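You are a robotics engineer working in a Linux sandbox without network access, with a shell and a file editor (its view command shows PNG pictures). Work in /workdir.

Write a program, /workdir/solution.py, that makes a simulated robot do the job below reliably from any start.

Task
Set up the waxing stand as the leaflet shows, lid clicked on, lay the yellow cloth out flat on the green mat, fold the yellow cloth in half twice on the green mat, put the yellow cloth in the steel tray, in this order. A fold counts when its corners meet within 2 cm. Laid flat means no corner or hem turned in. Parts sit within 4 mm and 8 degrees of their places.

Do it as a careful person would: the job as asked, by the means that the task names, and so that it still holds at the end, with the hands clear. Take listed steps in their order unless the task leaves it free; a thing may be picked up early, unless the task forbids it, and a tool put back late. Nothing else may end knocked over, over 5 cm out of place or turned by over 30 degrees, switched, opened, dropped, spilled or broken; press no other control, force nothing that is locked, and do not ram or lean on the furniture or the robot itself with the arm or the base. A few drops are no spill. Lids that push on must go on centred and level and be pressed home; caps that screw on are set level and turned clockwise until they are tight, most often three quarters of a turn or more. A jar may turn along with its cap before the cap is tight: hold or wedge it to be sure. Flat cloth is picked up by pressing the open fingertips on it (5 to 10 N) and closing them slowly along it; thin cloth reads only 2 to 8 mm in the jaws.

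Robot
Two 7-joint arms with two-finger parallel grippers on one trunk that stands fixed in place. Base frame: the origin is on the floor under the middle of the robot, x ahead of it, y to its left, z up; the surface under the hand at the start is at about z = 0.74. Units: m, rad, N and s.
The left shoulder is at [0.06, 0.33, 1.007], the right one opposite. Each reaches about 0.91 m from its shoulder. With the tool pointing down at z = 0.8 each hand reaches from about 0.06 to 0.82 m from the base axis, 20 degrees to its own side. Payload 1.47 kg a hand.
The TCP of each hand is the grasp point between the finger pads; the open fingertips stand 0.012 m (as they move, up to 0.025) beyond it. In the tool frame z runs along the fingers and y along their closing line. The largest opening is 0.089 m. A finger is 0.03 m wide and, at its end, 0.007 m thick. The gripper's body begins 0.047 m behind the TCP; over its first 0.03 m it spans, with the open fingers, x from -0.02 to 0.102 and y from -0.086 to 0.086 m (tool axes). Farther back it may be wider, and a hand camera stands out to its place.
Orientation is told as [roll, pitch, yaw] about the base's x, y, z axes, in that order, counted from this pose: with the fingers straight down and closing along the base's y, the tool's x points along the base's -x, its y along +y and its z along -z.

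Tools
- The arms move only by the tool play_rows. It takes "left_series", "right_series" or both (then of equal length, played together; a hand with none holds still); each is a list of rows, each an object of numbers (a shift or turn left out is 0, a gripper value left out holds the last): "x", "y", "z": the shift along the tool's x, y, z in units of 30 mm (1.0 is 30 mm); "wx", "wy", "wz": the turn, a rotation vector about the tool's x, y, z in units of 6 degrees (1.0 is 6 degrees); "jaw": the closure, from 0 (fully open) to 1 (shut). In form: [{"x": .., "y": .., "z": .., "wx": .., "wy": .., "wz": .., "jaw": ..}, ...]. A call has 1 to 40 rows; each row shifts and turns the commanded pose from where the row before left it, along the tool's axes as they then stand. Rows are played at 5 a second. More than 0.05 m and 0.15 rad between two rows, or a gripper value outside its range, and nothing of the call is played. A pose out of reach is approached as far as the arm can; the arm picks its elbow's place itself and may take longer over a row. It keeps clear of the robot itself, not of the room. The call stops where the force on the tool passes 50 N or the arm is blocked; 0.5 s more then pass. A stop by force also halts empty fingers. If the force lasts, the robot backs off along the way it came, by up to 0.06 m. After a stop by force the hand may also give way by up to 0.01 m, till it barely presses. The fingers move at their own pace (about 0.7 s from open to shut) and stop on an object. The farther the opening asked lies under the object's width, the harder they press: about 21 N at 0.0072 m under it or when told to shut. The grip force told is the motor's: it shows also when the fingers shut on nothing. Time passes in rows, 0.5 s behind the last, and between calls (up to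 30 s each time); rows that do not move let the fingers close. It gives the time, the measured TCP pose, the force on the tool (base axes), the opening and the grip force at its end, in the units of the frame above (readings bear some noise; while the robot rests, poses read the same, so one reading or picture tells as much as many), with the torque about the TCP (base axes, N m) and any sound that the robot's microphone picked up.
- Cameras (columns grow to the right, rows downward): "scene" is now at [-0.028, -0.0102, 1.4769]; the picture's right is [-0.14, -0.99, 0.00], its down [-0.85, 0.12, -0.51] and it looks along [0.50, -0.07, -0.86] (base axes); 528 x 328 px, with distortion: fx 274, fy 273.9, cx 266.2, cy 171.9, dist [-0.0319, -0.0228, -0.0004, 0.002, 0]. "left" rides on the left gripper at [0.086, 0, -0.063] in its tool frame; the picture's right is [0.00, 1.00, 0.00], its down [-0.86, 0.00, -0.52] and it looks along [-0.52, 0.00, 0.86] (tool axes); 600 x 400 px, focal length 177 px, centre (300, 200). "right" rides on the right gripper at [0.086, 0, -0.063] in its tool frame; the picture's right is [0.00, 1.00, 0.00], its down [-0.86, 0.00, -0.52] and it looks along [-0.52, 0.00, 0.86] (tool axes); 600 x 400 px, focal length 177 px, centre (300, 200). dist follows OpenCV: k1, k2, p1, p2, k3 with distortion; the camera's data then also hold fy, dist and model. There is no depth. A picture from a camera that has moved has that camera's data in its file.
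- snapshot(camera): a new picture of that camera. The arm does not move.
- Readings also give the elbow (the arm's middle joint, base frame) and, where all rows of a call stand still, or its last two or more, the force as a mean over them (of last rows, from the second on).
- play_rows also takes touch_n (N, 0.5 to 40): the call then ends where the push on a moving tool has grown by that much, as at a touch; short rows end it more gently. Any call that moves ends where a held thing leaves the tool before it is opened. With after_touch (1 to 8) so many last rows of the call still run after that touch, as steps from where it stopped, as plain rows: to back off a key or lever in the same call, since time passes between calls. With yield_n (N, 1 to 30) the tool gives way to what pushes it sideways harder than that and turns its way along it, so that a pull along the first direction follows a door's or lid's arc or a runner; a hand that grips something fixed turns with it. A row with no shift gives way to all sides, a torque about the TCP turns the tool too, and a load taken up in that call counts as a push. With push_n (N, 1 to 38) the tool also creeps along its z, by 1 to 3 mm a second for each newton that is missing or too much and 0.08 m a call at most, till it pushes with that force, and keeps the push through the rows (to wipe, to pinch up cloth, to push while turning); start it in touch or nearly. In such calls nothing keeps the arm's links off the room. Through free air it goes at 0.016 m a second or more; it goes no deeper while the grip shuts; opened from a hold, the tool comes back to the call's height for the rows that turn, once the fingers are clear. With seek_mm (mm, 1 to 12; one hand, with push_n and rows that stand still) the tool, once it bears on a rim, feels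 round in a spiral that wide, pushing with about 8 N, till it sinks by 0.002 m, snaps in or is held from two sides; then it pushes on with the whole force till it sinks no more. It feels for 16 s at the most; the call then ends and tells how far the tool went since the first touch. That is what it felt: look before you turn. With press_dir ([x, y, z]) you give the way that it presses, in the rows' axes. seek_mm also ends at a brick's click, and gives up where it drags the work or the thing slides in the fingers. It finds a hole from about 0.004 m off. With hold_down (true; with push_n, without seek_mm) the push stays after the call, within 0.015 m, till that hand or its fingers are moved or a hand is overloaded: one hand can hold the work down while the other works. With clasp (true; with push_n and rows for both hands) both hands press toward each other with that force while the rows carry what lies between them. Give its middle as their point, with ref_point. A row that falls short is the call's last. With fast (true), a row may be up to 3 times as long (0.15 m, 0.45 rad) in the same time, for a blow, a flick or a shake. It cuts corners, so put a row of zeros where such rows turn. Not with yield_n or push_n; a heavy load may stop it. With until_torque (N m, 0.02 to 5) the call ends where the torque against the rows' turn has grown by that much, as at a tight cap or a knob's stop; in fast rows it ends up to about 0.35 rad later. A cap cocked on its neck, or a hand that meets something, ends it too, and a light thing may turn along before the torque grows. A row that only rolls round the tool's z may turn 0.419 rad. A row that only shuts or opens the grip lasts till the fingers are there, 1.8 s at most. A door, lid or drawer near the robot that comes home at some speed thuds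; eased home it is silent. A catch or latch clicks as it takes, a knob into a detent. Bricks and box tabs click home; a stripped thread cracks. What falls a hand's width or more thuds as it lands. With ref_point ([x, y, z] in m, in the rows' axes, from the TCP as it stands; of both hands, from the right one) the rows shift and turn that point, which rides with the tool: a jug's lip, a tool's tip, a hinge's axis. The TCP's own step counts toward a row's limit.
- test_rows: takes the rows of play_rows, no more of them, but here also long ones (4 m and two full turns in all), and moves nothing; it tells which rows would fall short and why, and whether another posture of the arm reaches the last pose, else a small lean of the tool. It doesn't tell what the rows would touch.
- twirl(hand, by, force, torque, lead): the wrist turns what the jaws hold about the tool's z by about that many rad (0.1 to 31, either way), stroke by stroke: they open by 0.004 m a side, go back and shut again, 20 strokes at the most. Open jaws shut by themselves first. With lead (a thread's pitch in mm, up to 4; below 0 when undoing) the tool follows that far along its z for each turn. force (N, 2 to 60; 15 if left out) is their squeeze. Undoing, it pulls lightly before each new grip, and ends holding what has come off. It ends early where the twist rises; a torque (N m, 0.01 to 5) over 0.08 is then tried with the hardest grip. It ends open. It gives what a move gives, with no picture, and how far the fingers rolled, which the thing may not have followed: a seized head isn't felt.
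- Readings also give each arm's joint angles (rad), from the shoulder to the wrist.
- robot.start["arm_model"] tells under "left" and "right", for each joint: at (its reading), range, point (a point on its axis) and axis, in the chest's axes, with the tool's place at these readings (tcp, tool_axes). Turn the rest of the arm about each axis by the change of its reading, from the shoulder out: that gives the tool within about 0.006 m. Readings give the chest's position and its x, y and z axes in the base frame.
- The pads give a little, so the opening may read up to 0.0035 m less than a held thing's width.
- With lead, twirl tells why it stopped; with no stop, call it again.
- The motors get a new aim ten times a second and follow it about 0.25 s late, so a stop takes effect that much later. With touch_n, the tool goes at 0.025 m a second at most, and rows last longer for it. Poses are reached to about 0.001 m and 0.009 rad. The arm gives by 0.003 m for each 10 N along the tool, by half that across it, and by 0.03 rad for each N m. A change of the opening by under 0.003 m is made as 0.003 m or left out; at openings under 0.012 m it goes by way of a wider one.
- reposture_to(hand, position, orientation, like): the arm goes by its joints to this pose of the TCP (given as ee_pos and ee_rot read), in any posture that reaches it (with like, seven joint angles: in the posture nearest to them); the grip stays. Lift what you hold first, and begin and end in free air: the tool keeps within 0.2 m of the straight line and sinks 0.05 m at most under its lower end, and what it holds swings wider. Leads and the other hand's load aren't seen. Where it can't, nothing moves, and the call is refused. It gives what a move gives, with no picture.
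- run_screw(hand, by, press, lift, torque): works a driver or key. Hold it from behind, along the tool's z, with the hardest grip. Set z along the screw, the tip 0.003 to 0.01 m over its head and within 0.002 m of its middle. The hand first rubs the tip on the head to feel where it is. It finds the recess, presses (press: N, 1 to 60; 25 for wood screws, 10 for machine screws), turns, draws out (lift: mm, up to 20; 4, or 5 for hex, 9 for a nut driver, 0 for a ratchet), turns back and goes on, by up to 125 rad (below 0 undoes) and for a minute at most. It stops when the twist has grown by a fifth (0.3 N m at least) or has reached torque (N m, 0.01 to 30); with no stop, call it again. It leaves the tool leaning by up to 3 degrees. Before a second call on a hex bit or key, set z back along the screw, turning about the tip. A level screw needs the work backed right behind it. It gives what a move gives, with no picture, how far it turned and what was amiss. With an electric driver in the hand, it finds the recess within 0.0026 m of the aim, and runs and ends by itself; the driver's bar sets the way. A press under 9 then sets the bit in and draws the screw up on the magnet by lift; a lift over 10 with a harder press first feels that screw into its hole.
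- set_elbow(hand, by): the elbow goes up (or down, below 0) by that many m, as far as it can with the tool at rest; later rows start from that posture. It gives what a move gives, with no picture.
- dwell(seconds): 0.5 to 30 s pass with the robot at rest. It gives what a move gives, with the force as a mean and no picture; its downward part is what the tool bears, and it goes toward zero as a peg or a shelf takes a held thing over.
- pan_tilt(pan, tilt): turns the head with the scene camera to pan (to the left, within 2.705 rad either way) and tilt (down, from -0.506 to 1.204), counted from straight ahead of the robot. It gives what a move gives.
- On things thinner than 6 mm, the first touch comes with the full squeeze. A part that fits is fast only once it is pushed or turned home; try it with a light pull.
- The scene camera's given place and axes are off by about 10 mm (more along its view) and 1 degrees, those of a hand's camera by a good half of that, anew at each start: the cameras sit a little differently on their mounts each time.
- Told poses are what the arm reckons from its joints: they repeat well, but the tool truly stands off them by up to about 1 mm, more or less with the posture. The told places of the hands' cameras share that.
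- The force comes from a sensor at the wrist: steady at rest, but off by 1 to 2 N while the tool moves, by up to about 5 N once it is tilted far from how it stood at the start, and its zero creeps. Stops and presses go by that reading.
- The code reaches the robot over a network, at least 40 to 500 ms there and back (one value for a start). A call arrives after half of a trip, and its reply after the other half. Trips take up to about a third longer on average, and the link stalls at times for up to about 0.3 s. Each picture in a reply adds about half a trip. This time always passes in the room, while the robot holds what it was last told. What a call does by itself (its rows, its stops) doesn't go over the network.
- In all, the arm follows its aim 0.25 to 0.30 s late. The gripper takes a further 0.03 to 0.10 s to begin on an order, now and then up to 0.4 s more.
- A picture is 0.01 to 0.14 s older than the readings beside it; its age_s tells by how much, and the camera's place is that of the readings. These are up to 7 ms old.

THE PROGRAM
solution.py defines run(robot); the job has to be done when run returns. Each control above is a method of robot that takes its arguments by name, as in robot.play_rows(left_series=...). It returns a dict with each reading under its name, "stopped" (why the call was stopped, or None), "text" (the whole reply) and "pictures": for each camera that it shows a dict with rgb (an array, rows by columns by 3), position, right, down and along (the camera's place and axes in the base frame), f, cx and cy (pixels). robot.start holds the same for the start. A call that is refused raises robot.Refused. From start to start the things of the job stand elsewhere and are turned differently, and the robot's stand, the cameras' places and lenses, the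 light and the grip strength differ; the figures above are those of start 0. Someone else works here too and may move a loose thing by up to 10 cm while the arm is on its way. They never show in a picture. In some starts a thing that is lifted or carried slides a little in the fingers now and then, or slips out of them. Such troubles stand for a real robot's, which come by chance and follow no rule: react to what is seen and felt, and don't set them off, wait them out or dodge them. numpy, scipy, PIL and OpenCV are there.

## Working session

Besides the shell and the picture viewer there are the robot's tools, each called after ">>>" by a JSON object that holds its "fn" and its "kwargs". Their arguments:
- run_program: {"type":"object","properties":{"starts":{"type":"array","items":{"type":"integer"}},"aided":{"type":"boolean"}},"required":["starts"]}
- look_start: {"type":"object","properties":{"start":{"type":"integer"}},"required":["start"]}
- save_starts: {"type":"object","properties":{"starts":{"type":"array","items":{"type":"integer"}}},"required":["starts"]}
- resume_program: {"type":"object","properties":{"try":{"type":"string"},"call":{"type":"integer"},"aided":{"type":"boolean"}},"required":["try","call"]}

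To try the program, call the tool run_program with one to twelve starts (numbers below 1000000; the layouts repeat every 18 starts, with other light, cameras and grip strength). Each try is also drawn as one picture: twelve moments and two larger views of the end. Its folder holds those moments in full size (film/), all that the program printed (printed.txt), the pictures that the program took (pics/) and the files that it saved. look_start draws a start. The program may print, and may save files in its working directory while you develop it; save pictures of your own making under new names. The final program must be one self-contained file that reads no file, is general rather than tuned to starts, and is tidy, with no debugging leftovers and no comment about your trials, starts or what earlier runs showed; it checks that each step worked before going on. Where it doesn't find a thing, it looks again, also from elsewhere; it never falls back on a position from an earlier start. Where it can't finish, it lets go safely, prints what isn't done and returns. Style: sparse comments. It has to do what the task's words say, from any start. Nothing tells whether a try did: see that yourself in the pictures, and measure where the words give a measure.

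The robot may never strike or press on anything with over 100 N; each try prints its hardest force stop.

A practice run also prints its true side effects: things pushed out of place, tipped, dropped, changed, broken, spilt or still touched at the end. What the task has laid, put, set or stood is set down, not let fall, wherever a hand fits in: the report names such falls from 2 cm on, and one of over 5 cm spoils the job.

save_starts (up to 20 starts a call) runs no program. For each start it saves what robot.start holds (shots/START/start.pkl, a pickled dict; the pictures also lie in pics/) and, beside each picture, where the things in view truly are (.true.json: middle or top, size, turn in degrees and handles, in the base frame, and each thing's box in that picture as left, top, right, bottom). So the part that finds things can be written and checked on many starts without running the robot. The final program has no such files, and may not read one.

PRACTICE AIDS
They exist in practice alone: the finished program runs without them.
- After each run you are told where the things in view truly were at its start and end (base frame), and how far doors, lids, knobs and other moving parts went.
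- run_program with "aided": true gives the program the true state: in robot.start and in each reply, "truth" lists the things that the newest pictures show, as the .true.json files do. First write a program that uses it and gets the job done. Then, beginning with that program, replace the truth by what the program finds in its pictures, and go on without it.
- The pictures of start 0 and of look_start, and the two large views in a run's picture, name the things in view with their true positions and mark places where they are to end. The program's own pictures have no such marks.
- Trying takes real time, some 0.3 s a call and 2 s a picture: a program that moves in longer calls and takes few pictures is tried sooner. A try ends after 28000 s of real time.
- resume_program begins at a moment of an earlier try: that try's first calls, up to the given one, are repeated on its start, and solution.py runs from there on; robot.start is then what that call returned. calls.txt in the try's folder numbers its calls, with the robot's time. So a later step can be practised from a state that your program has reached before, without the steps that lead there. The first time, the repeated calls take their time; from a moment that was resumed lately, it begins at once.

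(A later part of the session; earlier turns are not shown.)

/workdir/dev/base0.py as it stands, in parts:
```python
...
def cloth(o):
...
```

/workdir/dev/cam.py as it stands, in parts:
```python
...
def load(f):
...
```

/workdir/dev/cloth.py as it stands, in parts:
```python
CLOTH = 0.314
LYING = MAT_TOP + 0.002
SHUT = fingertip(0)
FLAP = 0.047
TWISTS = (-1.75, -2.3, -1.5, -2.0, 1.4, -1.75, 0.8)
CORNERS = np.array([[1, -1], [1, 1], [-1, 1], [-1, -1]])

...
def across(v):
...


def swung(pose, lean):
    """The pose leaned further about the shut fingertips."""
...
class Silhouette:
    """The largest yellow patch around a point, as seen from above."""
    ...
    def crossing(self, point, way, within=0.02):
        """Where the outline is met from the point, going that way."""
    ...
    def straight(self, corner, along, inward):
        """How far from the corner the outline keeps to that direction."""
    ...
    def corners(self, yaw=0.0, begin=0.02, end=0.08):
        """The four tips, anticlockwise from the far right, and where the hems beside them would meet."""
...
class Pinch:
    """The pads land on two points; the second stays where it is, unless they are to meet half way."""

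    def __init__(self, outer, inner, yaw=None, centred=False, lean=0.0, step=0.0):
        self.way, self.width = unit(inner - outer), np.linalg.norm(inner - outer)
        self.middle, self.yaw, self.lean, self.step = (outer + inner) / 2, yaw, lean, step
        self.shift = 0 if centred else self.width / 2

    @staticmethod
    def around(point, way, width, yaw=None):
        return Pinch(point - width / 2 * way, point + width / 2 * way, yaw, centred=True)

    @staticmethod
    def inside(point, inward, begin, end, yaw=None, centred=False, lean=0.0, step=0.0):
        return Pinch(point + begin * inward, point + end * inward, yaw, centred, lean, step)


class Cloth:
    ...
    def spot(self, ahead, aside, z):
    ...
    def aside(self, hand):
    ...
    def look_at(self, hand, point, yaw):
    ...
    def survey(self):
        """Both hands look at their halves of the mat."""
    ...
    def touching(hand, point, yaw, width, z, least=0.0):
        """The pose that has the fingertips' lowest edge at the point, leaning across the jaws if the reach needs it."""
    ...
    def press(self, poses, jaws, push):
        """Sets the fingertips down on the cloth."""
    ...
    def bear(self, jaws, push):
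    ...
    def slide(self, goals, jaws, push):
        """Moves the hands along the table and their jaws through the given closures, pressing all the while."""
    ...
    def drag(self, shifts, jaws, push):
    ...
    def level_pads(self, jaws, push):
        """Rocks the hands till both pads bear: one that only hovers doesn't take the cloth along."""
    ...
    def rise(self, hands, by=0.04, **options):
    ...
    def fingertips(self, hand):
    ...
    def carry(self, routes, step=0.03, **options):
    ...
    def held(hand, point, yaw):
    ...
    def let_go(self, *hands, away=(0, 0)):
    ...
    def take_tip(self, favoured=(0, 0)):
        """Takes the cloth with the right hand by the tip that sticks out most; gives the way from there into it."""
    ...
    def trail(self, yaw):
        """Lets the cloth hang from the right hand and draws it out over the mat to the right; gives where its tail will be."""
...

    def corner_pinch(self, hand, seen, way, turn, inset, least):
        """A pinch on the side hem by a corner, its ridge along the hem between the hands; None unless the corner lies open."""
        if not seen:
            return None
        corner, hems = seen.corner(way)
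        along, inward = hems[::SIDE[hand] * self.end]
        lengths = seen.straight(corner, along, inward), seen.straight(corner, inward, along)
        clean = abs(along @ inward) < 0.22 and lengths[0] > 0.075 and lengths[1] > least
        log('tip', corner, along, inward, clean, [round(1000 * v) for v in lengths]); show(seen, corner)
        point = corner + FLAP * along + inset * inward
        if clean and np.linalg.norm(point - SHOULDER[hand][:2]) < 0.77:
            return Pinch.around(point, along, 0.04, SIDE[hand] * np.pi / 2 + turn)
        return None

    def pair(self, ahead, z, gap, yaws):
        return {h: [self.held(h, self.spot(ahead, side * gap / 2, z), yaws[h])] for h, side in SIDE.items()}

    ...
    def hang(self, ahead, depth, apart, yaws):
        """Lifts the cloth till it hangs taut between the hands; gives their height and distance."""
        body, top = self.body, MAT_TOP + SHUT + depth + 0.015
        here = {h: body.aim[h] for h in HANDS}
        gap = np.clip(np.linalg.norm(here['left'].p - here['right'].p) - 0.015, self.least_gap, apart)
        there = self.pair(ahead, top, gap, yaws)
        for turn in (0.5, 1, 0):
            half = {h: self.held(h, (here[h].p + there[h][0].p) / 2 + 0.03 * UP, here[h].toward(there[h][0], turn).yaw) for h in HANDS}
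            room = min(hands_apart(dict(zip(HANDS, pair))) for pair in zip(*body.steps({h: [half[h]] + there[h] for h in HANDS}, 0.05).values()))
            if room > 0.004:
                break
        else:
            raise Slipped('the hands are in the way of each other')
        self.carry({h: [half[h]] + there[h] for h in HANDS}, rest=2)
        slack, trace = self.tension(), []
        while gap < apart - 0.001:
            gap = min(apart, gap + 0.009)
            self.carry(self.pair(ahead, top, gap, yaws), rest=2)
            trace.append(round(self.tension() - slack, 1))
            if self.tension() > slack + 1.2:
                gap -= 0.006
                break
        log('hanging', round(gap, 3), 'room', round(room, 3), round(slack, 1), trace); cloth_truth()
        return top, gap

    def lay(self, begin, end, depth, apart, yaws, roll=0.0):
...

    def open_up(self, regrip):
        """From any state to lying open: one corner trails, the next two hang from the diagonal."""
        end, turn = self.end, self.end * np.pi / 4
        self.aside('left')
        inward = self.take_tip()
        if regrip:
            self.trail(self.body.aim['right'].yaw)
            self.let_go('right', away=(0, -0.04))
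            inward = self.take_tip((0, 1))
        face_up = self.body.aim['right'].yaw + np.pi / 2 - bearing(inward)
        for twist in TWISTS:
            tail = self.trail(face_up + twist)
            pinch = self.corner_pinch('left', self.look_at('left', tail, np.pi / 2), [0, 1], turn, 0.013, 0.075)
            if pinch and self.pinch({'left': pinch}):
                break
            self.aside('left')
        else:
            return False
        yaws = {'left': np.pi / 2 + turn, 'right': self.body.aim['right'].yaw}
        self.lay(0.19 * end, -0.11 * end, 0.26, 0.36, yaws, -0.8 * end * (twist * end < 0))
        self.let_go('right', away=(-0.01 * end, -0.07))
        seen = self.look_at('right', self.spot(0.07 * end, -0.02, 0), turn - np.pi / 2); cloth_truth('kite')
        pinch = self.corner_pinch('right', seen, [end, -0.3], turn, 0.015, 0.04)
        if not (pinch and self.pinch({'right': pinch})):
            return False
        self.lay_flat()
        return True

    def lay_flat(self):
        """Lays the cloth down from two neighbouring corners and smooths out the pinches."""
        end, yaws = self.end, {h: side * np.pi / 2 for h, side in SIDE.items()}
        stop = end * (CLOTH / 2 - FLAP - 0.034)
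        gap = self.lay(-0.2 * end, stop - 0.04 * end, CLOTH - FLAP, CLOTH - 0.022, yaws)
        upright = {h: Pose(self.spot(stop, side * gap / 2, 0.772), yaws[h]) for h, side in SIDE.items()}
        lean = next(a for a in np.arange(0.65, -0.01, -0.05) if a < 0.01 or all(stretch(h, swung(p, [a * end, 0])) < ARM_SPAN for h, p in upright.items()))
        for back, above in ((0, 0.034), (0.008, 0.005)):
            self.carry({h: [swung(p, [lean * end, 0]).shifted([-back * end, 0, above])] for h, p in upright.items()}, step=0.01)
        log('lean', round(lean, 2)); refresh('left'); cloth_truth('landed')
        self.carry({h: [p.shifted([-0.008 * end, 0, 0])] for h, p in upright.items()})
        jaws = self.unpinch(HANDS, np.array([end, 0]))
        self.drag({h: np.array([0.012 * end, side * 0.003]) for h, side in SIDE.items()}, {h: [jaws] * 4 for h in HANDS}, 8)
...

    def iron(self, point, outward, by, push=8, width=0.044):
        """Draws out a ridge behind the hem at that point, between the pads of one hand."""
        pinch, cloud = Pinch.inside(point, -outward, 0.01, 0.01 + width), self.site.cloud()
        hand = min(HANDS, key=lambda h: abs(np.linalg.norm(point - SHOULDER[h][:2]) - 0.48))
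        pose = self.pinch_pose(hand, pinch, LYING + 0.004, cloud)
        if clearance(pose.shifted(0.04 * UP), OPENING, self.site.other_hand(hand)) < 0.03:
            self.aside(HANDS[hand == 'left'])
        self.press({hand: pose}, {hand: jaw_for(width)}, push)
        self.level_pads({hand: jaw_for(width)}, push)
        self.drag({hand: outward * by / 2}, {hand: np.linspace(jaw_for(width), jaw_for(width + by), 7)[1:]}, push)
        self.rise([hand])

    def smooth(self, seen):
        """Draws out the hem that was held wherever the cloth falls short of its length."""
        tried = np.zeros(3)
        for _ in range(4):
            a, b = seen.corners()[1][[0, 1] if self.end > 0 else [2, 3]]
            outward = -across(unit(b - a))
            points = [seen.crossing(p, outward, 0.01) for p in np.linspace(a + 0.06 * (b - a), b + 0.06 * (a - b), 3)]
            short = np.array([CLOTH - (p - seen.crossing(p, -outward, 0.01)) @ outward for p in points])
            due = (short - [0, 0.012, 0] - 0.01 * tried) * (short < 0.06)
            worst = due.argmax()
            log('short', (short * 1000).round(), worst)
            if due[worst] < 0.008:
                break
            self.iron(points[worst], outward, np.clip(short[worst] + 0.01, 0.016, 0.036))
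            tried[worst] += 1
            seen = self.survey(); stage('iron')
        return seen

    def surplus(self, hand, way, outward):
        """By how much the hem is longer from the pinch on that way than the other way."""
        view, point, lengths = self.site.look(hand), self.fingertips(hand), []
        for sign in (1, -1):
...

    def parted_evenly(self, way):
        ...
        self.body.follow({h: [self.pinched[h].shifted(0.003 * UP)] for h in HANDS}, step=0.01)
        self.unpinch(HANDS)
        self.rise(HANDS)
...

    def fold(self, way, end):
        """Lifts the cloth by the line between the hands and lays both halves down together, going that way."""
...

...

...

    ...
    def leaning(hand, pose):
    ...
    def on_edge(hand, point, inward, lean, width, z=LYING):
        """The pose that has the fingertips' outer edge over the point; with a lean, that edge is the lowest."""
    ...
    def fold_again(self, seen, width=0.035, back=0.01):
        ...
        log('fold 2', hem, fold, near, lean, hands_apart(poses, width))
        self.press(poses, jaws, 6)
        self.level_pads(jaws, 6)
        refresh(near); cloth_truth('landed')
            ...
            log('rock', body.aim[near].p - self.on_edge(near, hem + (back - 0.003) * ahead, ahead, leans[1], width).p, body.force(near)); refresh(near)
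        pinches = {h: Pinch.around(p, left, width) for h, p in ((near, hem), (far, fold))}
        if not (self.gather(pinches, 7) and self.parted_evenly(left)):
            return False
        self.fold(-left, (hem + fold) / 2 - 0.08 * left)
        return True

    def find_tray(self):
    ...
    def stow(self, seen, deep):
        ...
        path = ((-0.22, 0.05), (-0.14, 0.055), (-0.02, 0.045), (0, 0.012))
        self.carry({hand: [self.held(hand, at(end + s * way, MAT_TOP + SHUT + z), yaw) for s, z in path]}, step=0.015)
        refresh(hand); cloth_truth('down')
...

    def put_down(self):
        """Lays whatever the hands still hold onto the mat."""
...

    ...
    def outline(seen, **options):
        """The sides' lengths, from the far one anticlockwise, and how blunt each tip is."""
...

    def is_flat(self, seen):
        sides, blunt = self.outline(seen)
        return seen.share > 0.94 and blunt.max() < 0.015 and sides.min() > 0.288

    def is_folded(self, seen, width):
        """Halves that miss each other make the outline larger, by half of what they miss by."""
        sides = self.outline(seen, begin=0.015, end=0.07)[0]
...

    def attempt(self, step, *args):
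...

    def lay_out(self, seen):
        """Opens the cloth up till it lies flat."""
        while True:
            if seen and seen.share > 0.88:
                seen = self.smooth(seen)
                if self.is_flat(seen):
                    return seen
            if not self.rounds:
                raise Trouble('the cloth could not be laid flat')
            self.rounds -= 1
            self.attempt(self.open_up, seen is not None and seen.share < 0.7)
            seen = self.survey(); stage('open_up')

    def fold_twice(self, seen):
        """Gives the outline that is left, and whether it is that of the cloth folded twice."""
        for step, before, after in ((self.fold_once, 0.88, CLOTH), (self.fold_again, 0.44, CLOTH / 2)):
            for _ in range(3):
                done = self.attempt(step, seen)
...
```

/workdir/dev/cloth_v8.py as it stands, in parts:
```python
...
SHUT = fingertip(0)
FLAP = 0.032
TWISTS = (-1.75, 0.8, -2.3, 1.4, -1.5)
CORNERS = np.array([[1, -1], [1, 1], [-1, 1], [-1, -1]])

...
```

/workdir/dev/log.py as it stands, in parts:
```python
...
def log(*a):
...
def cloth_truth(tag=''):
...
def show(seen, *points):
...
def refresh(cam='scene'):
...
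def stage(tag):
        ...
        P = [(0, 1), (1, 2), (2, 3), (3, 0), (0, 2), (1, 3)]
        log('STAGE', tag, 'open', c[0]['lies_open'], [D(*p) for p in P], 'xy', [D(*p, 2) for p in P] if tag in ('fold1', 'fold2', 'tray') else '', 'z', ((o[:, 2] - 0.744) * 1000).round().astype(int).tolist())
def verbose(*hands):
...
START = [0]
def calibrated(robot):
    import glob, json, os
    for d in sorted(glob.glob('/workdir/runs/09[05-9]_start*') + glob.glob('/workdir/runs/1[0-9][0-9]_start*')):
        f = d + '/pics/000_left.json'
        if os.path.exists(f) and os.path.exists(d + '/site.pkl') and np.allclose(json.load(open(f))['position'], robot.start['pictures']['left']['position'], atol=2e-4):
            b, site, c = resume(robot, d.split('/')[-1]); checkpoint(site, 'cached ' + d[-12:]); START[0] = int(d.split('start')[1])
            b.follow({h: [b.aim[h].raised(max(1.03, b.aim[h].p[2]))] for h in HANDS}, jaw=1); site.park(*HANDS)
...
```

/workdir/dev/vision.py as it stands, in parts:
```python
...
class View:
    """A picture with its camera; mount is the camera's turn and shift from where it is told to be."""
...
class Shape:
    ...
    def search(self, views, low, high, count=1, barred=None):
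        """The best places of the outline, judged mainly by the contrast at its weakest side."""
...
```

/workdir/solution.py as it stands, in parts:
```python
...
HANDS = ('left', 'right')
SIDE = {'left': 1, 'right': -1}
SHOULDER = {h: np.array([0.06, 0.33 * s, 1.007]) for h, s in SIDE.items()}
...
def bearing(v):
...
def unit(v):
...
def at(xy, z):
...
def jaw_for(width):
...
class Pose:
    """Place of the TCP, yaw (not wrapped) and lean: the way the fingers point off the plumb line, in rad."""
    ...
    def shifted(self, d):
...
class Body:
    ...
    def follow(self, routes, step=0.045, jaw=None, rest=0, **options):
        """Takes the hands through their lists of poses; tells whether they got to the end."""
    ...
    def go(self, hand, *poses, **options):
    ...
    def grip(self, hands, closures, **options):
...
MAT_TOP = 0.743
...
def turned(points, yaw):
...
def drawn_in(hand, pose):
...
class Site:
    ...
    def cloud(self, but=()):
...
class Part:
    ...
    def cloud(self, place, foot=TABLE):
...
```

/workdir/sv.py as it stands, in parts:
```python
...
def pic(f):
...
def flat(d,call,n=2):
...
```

View /workdir/v/b.png

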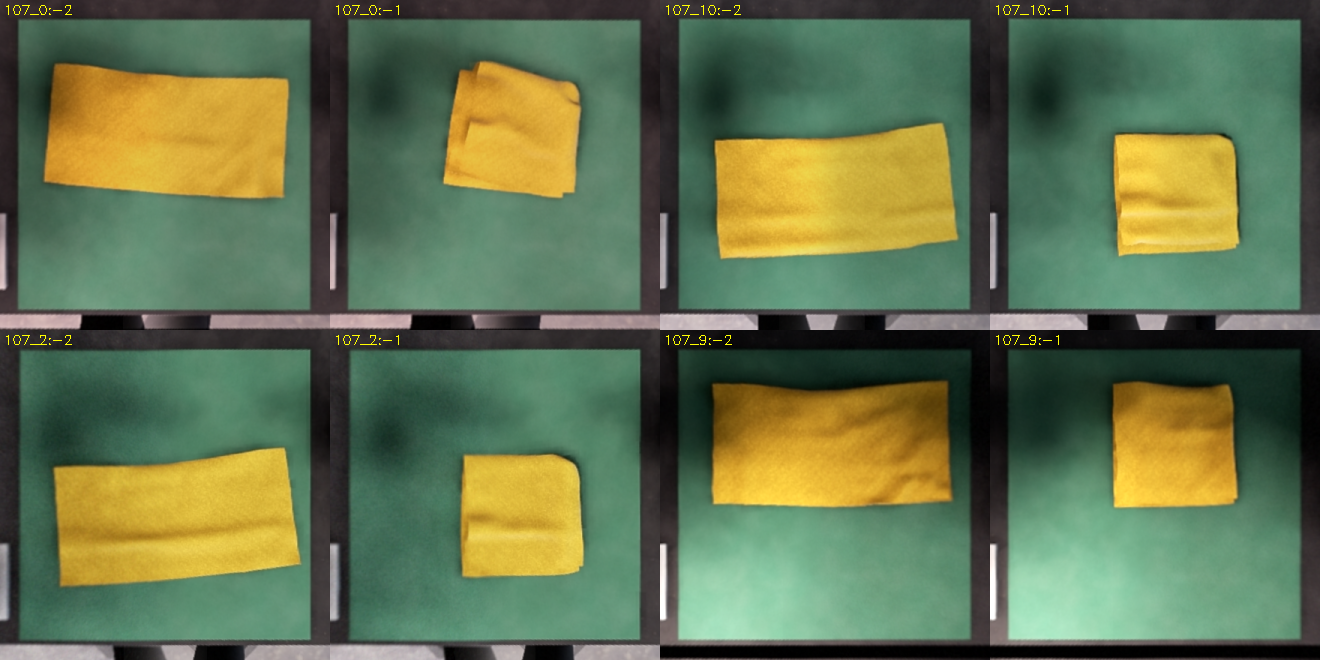

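```bash
cd /workdir; for s in 0 2 9 10; do echo == $s; grep -E "STAGE|short|survey" -A0 runs/107_start$s/log.txt | grep -v '^--' | cut -c1-150 | awk '/fold1/{exit} {print}'; grep -B1 "STAGE iron" runs/107_start$s/log.txt | grep -o "top [0-9.]*" | tr '\n' ' '; done; cat dev/run_cloth.py; cat mk.sh
```

```text
== 0
 165.6 #83 survey 0.945 True blunt [3. 8. 3. 4.] sides [313. 292. 312. 283.]
 165.6 #83 STAGE open_up open 0.91 [309, 283, 314, 274, 415, 421] xy  z [0, 0, 0, 0]
 165.6 #83 short [24. 24. 27.] 2
 183.8 #94 survey 0.949 True blunt [4. 5. 3. 5.] sides [313. 299. 312. 283.]
 183.8 #94 STAGE iron open 0.92 [310, 289, 314, 274, 415, 426] xy  z [0, 0, 0, 0]
 183.8 #94 short [24. 23. 23.] 0
 201.1 #105 survey 0.952 True blunt [3. 5. 3. 4.] sides [312. 299. 312. 290.]
 201.1 #105 STAGE iron open 0.92 [312, 289, 314, 279, 420, 426] xy  z [0, 0, 0, 0]
 201.1 #105 short [18. 23. 19.] 1
 222.1 #118 survey 0.952 True blunt [4. 6. 3. 4.] sides [312. 298. 312. 289.]
 222.1 #118 STAGE iron open 0.92 [311, 289, 314, 278, 419, 425] xy  z [0, 0, 0, 0]
 222.1 #118 short [19. 23. 19.] 2
 238.5 #128 survey 0.954 True blunt [5. 6. 4. 4.] sides [312. 299. 313. 289.]
 238.5 #128 STAGE iron open 0.92 [311, 289, 314, 278, 419, 425] xy  z [0, 0, 0, 0]
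 268.9 #148 survey 0.52 True blunt [6. 7. 5. 4.] sides [310. 155. 317. 155.]
top 0.757 top 0.756 top 0.756 top 0.756 == 2
 162.2 #76 survey 0.965 True blunt [4. 3. 4. 4.] sides [309. 305. 306. 309.]
 162.2 #76 STAGE open_up open 0.94 [309, 307, 311, 313, 442, 434] xy  z [0, 2, 3, 0]
 162.2 #76 short [ 6. 19.  4.] 1
 208.3 #97 survey 0.51 True blunt [6. 5. 3. 3.] sides [307. 158. 319. 154.]
== 9
 197.1 #92 survey 0.943 True blunt [ 5. 11.  1.  9.] sides [305. 310. 311. 293.]
 197.1 #92 STAGE open_up open 0.92 [313, 305, 293, 311, 426, 438] xy  z [3, 0, 0, 8]
 197.1 #92 short [24. 22. 17.] 0
 215.0 #104 survey 0.963 True blunt [ 5. 11.  1.  9.] sides [305. 309. 311. 309.]
 215.0 #104 STAGE iron open 0.94 [313, 304, 307, 311, 436, 438] xy  z [3, 0, 0, 8]
 215.0 #104 short [ 7. 21.  9.] 1
 234.6 #117 survey 0.991 True blunt [4. 9. 1. 9.] sides [307. 311. 311. 307.]
 234.6 #117 STAGE iron open 0.96 [314, 308, 305, 311, 436, 440] xy  z [3, 0, 0, 8]
 234.6 #117 short [8. 2. 8.] 2
 285.1 #145 survey 0.52 True blunt [4. 4. 4. 1.] sides [313. 159. 317. 158.]
top 0.761 top 0.755 == 10
 301.7 #126 survey 0.945 True blunt [ 4.  3. 12.  9.] sides [306. 299. 302. 302.]
 301.7 #126 STAGE open_up open 0.92 [305, 297, 306, 310, 427, 435] xy  z [0, 1, 1, 0]
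 301.7 #126 short [ 7. 23. 10.] 1
 320.4 #136 survey 0.947 True blunt [ 4.  3. 12.  8.] sides [306. 300. 302. 303.]
 320.4 #136 STAGE iron open 0.92 [305, 296, 306, 310, 427, 434] xy  z [0, 0, 1, 0]
 320.4 #136 short [ 9. 22. 10.] 2
 334.7 #145 survey 0.952 True blunt [ 4.  3. 12.  7.] sides [306. 300. 301. 308.]
 334.7 #145 STAGE iron open 0.93 [305, 296, 312, 310, 431, 434] xy  z [0, 0, 1, 0]
 334.7 #145 short [ 7. 22.  5.] 0
 381.5 #166 survey 0.505 True blunt [7. 3. 5. 2.] sides [304. 156. 315. 153.]
top 0.761 top 0.76 @guarded
def run(robot):
    b,site,c=calibrated(robot)
    c.rounds=1
    seen=c.lay_out(None)
    seen,ok=c.fold_twice(seen)
    if ok:
        c.aside('left'); c.find_tray()
        c.attempt(c.stow,seen,0.031); c.look_at('right',c.tray,-3); stage('tray')
#!/bin/bash
cd /workdir; cat dev/motion.py dev/vision.py dev/site.py dev/stand.py $(ls dev/cloth.py 2>/dev/null) dev/log.py > solution.py; cat >> solution.py
python3 -m py_compile solution.py
```

```bash
cd /workdir; cat sv.py; cat > bl.py <<'EOF'
import sys,glob,cv2,pickle,re,numpy as np
from sv import *
exec(open('dev/cloth.py').read())
def surveys(d):
    S=pickle.load(open(d+'/site.pkl','rb'))
    fs=sorted(f for f in glob.glob(d+'/pics/*.png') if not f.split('/')[-1].startswith('000'))
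    n=lambda f:int(f.split('/')[-1].split('_')[0])
    pairs=[(f,g) for f,g in zip(fs,fs[1:]) if f.endswith('left.png') and g.endswith('right.png') and n(g)==n(f)+1 and abs(pic(f)['position'][2]-1.02)<0.03 and abs(pic(g)['position'][2]-1.02)<0.03]
    L=open(d+'/log.txt').read().split('\n')
    T=[(eval(re.search(r'\[\[.*\]\]',L[i+1]).group(0)),float(re.search(r'open ([\d.]+)',L[i+1]).group(1))) for i,l in enumerate(L) if ' survey ' in l and 'TRUE' in L[i+1]]
    if len(T)!=len(pairs): return
    for k,(pr,(o,op)) in enumerate(zip(pairs,T)):
        views=[View(pic(f),S['mounts'].get(f.split('_')[-1][:-4],np.zeros(6))) for f in pr]
        yield k,Silhouette(views,S['mat'][:2],0.25),np.array(o),op
if __name__=='__main__':
    rows=[]
    for r in sys.argv[1:]:
        for d in sorted(glob.glob(f'runs/{r}_start*')):
            for k,seen,o,op in surveys(d):
                if op<0.9: continue
                tips,meets=seen.corners()
                e=np.linalg.norm(meets[:,None]-o[None,:,:2],axis=-1); j=e.argmin(1)
                for i in range(4): rows.append((np.linalg.norm(tips[i]-meets[i])*1000,e[i,j[i]]*1000,(o[j[i],2]-0.744)*1000,d[5:],k,i))
    rows.sort()
    for lo,hi in ((0,3),(3,5),(5,7),(7,9),(9,11),(11,14),(14,50)):
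        print(lo,hi,sorted(round(r[1]) for r in rows if lo<=r[0]<hi))
EOF
python3 bl.py 108
```

```text
import sys,glob,cv2,re,json,numpy as np
from mont import mont
# sv.py cols scale run:call ... ; the survey pair that ends with that call, laid flat
import importlib.util
src=open('dev/motion.py').read()+open('dev/vision.py').read()
exec(src)
def pic(f):
    j=json.load(open(f[:-4]+'.json')); j['rgb']=cv2.imread(f)[...,::-1]; return j
def flat(d,call,n=2):
    fs=sorted(glob.glob(d+'/pics/*.png'))
    calls=[l.split() for l in open(d+'/calls.txt')]
    k=sum(1 for c in calls if c[0].isdigit() and int(c[0])<=call and c[-1]=='snapshot')
    fs=[f for f in fs if not f.split('/')[-1].startswith('000')]
    return fs[k-n:k]
if __name__=='__main__':
    ims=[];names=[]
    for a in sys.argv[3:]:
        r,c=a.split(':'); d=glob.glob('runs/'+r.replace('_','_start'))[0]
        import pickle
        S=pickle.load(open((glob.glob(d+'/site.pkl') or ['runs/038_start0/site.pkl'])[0],'rb'))
        plan=Plan(S['mat'][:2]-0.22,S['mat'][:2]+0.22,0.001); tot=0;W=0
        for f in flat(d,int(c)):
            cam=f.split('_')[-1][:-4]; v=View(pic(f),S['mounts'].get(cam,np.zeros(6)))
            laid=np.stack([plan.of(v,np.ascontiguousarray(v.rgb[...,i]),0.745) for i in (2,1,0)],-1)
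            w=(np.isfinite(laid[...,0])/np.linalg.norm(level(plan.xy,0.745)-v.position,axis=-1)**40)[...,None]
            tot=tot+w*np.nan_to_num(laid);W=W+w
        im=(tot/np.maximum(W,1e-9))[::-1,::-1]; im=np.clip(im*220/np.percentile(im,97),0,255)
        ims.append(np.ascontiguousarray(im.astype(np.uint8)));names.append(a)
    mont(ims,'v/a.png',int(sys.argv[1]),float(sys.argv[2]),names)
0 3 [0, 0, 1, 1, 1, 1, 1, 1, 1, 1, 1, 1, 1, 2, 2, 2, 2, 2, 2, 2, 3, 3, 5, 43]
3 5 [0, 0, 1, 1, 1, 1, 1, 2, 2, 2, 2, 2, 2, 2, 2, 2, 3, 3, 3, 3, 3, 3, 3, 3, 3, 3, 3, 3, 4, 4, 4, 4, 4, 4, 5, 5, 5, 5, 5, 6, 6, 10, 10, 26]
5 7 [2, 2, 3, 3, 3, 3, 3, 3, 3, 3, 4, 4, 4, 4, 4, 4, 4, 4, 4, 4, 5, 5, 6, 6, 6, 6, 6, 6, 7, 7, 7, 8, 10, 12, 13, 13, 22, 27, 28, 28]
7 9 [3, 4, 4, 5, 5, 5, 5, 5, 6, 6, 8, 8, 8, 9, 9, 11, 12]
9 11 [7, 7, 7, 8, 9, 13, 20]
11 14 [12, 13, 14, 15, 16, 17, 24]
14 50 [15, 17, 20, 21, 22, 22, 26, 26, 30]
```

```bash
cd /workdir; cp dev/cloth.py dev/cloth_v9.py; python3 - <<'EOF'
import re
s=open('dev/cloth.py').read()
def between(a,b,new):
    global s
    i=s.index(a); j=s.index(b,i); s=s[:i]+new+s[j:]
s=s.replace("FLAP = 0.047\nTWISTS = (-1.75, -2.3, -1.5, -2.0, 1.4, -1.75, 0.8)\n","FLAP = 0.032\nYAWS = {h: side * np.pi / 2 for h, side in SIDE.items()}\n")
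between("    def corner_pinch(","    def pair(",'''    def corner_pinch(self, hand, seen, way, end, flap, turn=0.0, least=0.0):
        """A pinch on the side hem by a corner, its ridge along the hem between the hands; None unless the corner lies open."""
        if not seen:
            return None
        corner, hems = seen.corner(way)
        along, inward = hems[::SIDE[hand] * end]
        lengths = seen.straight(corner, along, inward), seen.straight(corner, inward, along)
        clean = abs(along @ inward) < (0.22 if least else 0.35) and lengths[0] > 1.5 * least and lengths[1] > least
        log('tip', corner, along, inward, clean, [round(1000 * v) for v in lengths]); show(seen, corner)
        point = corner + flap * along + 0.013 * inward
        if clean and np.linalg.norm(point - SHOULDER[hand][:2]) < 0.77:
            return Pinch.around(point, along, 0.039, YAWS[hand] + turn)
        return None

''')
s=s.replace("self.least_gap","0.265")
between("    def open_up(","    def iron(",'''    def open_up(self, regrip):
        """From any state to lying roughly open: one corner trails, the next two hang from the diagonal."""
        end, turn = self.end, self.end * np.pi / 4
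        self.aside('left')
        inward = self.take_tip()
        if regrip:
            self.trail(self.body.aim['right'].yaw)
            self.let_go('right', away=(0, -0.04))
            inward = self.take_tip((0, 1))
        face_up = self.body.aim['right'].yaw + np.pi / 2 - bearing(inward)
        for twist, last in ((1.3, False), (0.9, False), (1.6, True)):
            seen = self.look_at('left', self.trail(face_up + twist), np.pi / 2)
            pinch = self.corner_pinch('left', seen, [0, 1], end, 0.047, turn, 0.05)
            if seen and last and not pinch:
                tip, inward = seen.tip([0, 1])
                pinch = Pinch.around(tip + 0.04 * inward, turned(inward, -turn), 0.04, np.pi / 2 + turn)
            if pinch and self.pinch({'left': pinch}):
                break
            self.aside('left')
        else:
            return False
        yaws = {'left': np.pi / 2 + turn, 'right': self.body.aim['right'].yaw}
        self.lay(0.19 * end, -0.11 * end, 0.26, 0.36, yaws, 0.8 * (end < 0))
        self.let_go('right', away=(-0.01 * end, -0.07))
        seen = self.look_at('right', self.spot(0.07 * end, -0.02, 0), turn - np.pi / 2); cloth_truth('kite')
        pinch = self.corner_pinch('right', seen, [end, -0.3], end, 0.047, turn, 0.04)
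        return bool(pinch) and self.pinch({'right': pinch}) and self.lay_back()

    def lay_back(self):
        """Lays the hanging cloth down so that its free hem, which comes out clean, lies ready to be taken."""
        end = self.end
        gap = self.lay(0.21 * end, -0.09 * end, CLOTH - 0.04, CLOTH - 0.03, YAWS)
        self.carry(self.pair(-0.14 * end, 0.785, gap, YAWS))
        self.let_go(*HANDS, away=(-0.01 * end, 0))
        return True

    def take_hem(self, seen, end):
        pinches = {h: self.corner_pinch(h, seen, [end, side], end, FLAP) for h, side in SIDE.items()}
        return (all(pinches.values()) and seen.share > 0.6 and
                abs(np.linalg.norm(pinches['left'].middle - pinches['right'].middle) - CLOTH + 0.026) < 0.03 and self.pinch(pinches))

    def turn_round(self, seen):
        return self.take_hem(seen, -self.end) and self.lay_back()

    def spread(self, seen, lean=0.9):
        """Lays the cloth down from the corners of a clean hem, the flap beyond the pinches pointing outward."""
        if not self.take_hem(seen, self.end):
            return False
        outward = np.array([self.end, 0])
        stop = self.end * (CLOTH / 2 - FLAP - 0.03)
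        gap = self.lay(-0.2 * self.end, stop - 0.04 * self.end, CLOTH - FLAP - 0.004, CLOTH - 0.02, YAWS)
        low = {h: self.touching(h, self.spot(stop, side * gap / 2, 0)[:2], YAWS[h], 0, LYING + 0.003) for h, side in SIDE.items()}
        for on, above, tilt in ((0.008, 0.036, lean), (-0.004, 0.014, lean), (-0.004, 0, 0)):
            self.carry({h: [drawn_in(h, swung(p, tilt * outward).shifted(at(on * outward, above)))] for h, p in low.items()}, step=0.01)
        refresh('left'); cloth_truth('landed')
        jaw = self.unpinch(outward, 0.05)
        self.drag({h: 0.016 * outward + [0, side * 0.004] for h, side in SIDE.items()}, {h: [jaw] * 4 for h in HANDS}, 7)
        self.rise(HANDS)
        return True

    def unpinch(self, outward=np.zeros(2), width=0.068, push=7):
        """Opens the pads along the cloth, so that they draw the ridges flat; only the outward ones move, if there are such."""
        self.bear({h: 1 for h in HANDS}, push)
        for begin, opening in ((0, 0.02), (0.02, width)):
            jaws = np.linspace(jaw_for(max(begin, 0.012)), jaw_for(opening), 8 if begin else 5)
            self.drag({h: outward * (opening - begin) / 2 for h in HANDS}, {h: jaws for h in HANDS}, push)
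            if not begin:
                self.level_pads({h: jaws[-1] for h in HANDS}, push)
        return jaws[-1]

''')
s=s.replace("self.unpinch(HANDS)","self.unpinch()")
between("    def smooth(","    def surplus(",'''    def shortfall(self, seen, first):
        """Three points on the hem after that corner, by how much the cloth is too short there, and the way outward."""
        a, b = seen.corners()[1][[first, (first + 1) % 4]]
        outward = -across(unit(b - a))
        points = [seen.crossing(p, outward, 0.01) for p in np.linspace(a + 0.06 * (b - a), b + 0.06 * (a - b), 3)]
        return points, np.array([CLOTH - (p - seen.crossing(p, -outward, 0.01)) @ outward for p in points]), outward

    def smooth(self, seen):
        """Draws out the hem that was held wherever the cloth falls short of its length."""
        tried = np.zeros(3)
        while seen.share > 0.9 and tried.sum() < 4:
            points, short, outward = self.shortfall(seen, 1 - self.end)
            due = short - 0.008 * tried
            worst = due.argmax()
            log('short', (short * 1000).round(), worst)
            if due[worst] < 0.006 or short.max() > 0.04:
                break
            self.iron(points[worst], outward, np.clip(short[worst] + 0.01, 0.016, 0.036))
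            tried[worst] += 1
            seen = self.survey(); stage('iron')
        return seen

''')
s=s.replace("pinch, cloud = Pinch.inside(point, -outward, 0.01, 0.01 + width), self.site.cloud()","pinch, cloud = Pinch.inside(point, -outward, 0.008, 0.008 + width), self.site.cloud()")
between("    def fold(self","    @staticmethod\n    def leaning",'''    def fold(self, way, end, kind=0):
        """Lifts the cloth by the line between the hands and lays both halves down together, going that way."""
        body, poses = self.body, self.pinched
        middle = np.mean([self.fingertips(h) for h in HANDS], 0)

        def to(*points, lean=0, **options):
            self.carry({h: [self.leaning(h, swung(p, -lean * way).shifted(at(xy - middle, z))) for xy, z in points] for h, p in poses.items()}, step=0.02, **options)

        top = CLOTH / 2 + 0.011
        to((middle, top))
        to((end - 0.19 * way, top), rest=3); refresh('right'); cloth_truth('hang')
        to((end - 0.16 * way, top - 0.035))
        to((end, 0.005 + 0.004 * (kind > 0)), lean=0.5 * (kind == 3)); refresh('right'); stage('down')
        body.grip(HANDS, [jaw_for(0.02)]); refresh('right'); stage('opened')
        path = [((0.04, 0), (0.04, 0.05)), ((0, 0.005), (0.04, 0.007), (0.04, 0.05)), ((0.005, 0.05),), ((0.015, 0.008), (0.04, 0.05))][kind]
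        body.follow({h: [self.leaning(h, body.aim[h].shifted(at(s * way, z))) for s, z in path] for h in HANDS}, step=0.012)

''')
between("        self.press(poses, jaws, 6)\n","        pinches = {h: Pinch.around(p, left",'''        for hand in (near, far):
            self.press({hand: poses[hand]}, {hand: jaws[hand]}, 6)
            self.level_pads({hand: jaws[hand]}, 6)
            for by, leans in ((back, (-0.05, -0.05)), (0, (-0.05, 0.15)), (0, (0.15, 0.4))) * (hand == near):
                a, b = (self.on_edge(near, hem + k * by * ahead, ahead, lean, width) for k, lean in enumerate(leans))
                here = body.aim[near]
                self.slide({near: Pose(here.p + b.p - a.p, here.yaw, here.lean + b.lean - a.lean)}, {near: [jaws[near]] * 5}, 6)
        refresh(near); stage('rocked')
        self.bear(jaws, 6)
''')
s=s.replace("self.fold(-left, (hem + fold) / 2 - 0.08 * left)","self.fold(-left, (hem + fold) / 2 - 0.08 * left, 1 + START[0] % 3)")
between("        self.carry({hand: [self.held(hand, at(end + s * way","    def put_down",'''        lean = 0.45 * (START[0] % 2)
        for s, z in path:
            self.carry({hand: [swung(self.held(hand, at(end + s * way, MAT_TOP + SHUT + z), yaw), -lean * way * (s > -0.1))]}, step=0.015)
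            refresh(hand); stage('drawn')
        body.grip([hand], [jaw_for(0.02)])
        body.go(hand, body.aim[hand].shifted(at((0.005 + 0.05 * lean) * way, 0.06)), step=0.012)
        return True

''')
between("    def is_flat(","    def is_folded(",'''    def is_flat(self, seen):
        short = [self.shortfall(seen, first)[1] for first in (0, 1)]
        log('flat?', round(seen.share, 3), (self.outline(seen)[1] * 1000).round(), (np.array(short) * 1000).round())
        return seen.share > 0.955 and self.outline(seen)[1].max() < 0.0105 and np.max(short) < 0.013

''')
between("    def lay_out(","    def fold_twice(",'''    def lay_out(self, seen):
        """Opens the cloth up till it lies flat."""
        while self.rounds:
            self.rounds -= 1
            if not (seen and self.rounds % 3 and self.attempt(self.turn_round, seen)):
                self.attempt(self.open_up, bool(seen) and seen.share < 0.7 and self.rounds % 2)
            seen = self.survey(); stage('rough')
            if self.attempt(self.spread, seen):
                seen = self.survey(); stage('spread')
                seen = self.smooth(seen)
                if seen and self.is_flat(seen):
                    return seen
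            else:
                seen = self.survey()
        return seen

''')
open('dev/cloth.py','w').write(s)
s=open('dev/log.py').read()
s=s.replace("""def calibrated(robot):
    import glob, json, os
""","""def calibrated(robot):
    import glob, json, os
    START[0] = int(os.getcwd().split('start')[1])
""").replace("; START[0] = int(d.split('start')[1])","").replace("if tag in ('fold1', 'fold2', 'tray') else","if c[0]['lies_open'] < 0.6 else")
s=s.replace("'z', ((o[:, 2] - 0.744) * 1000).round().astype(int).tolist())","'z', ((o[:, 2] - 0.744) * 1000).round().astype(int).tolist(), 'top', round(1000 * (c[0]['top_z'] - 0.744)))")
open('dev/log.py','w').write(s)
EOF
cat > dev/run_cloth.py <<'EOF'
@guarded
def run(robot):
    b,site,c=calibrated(robot)
    c.rounds=2
    seen=c.lay_out(None)
    if seen.share<0.9: return
    seen,ok=c.fold_twice(seen)
    if seen.share<0.35:
        c.aside('left'); c.find_tray()
        c.attempt(c.stow,seen,0.031); c.look_at('right',c.tray,-3); stage('tray')
EOF
./mk.sh < dev/run_cloth.py; python3 undef.py solution.py
```

```text
undefined set()
unused ['variant', 'verbose', 'on_level', 'set_up']
self attrs set()
```

```bash
cd /workdir; python3 - <<'EOF'
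s=open('dev/cloth.py').read()
s=s.replace('''        while self.rounds:
            self.rounds -= 1
            if not (seen and self.rounds % 3 and self.attempt(self.turn_round, seen)):
                self.attempt(self.open_up, bool(seen) and seen.share < 0.7 and self.rounds % 2)
''','''        for count in range(self.rounds):
            if not (seen and count % 3 and self.attempt(self.turn_round, seen)):
                self.attempt(self.open_up, bool(seen) and seen.share < 0.7 and count % 2 == 0)
''')
open('dev/cloth.py','w').write(s)
EOF
./mk.sh < dev/run_cloth.py; nproc
```

```text
2
```

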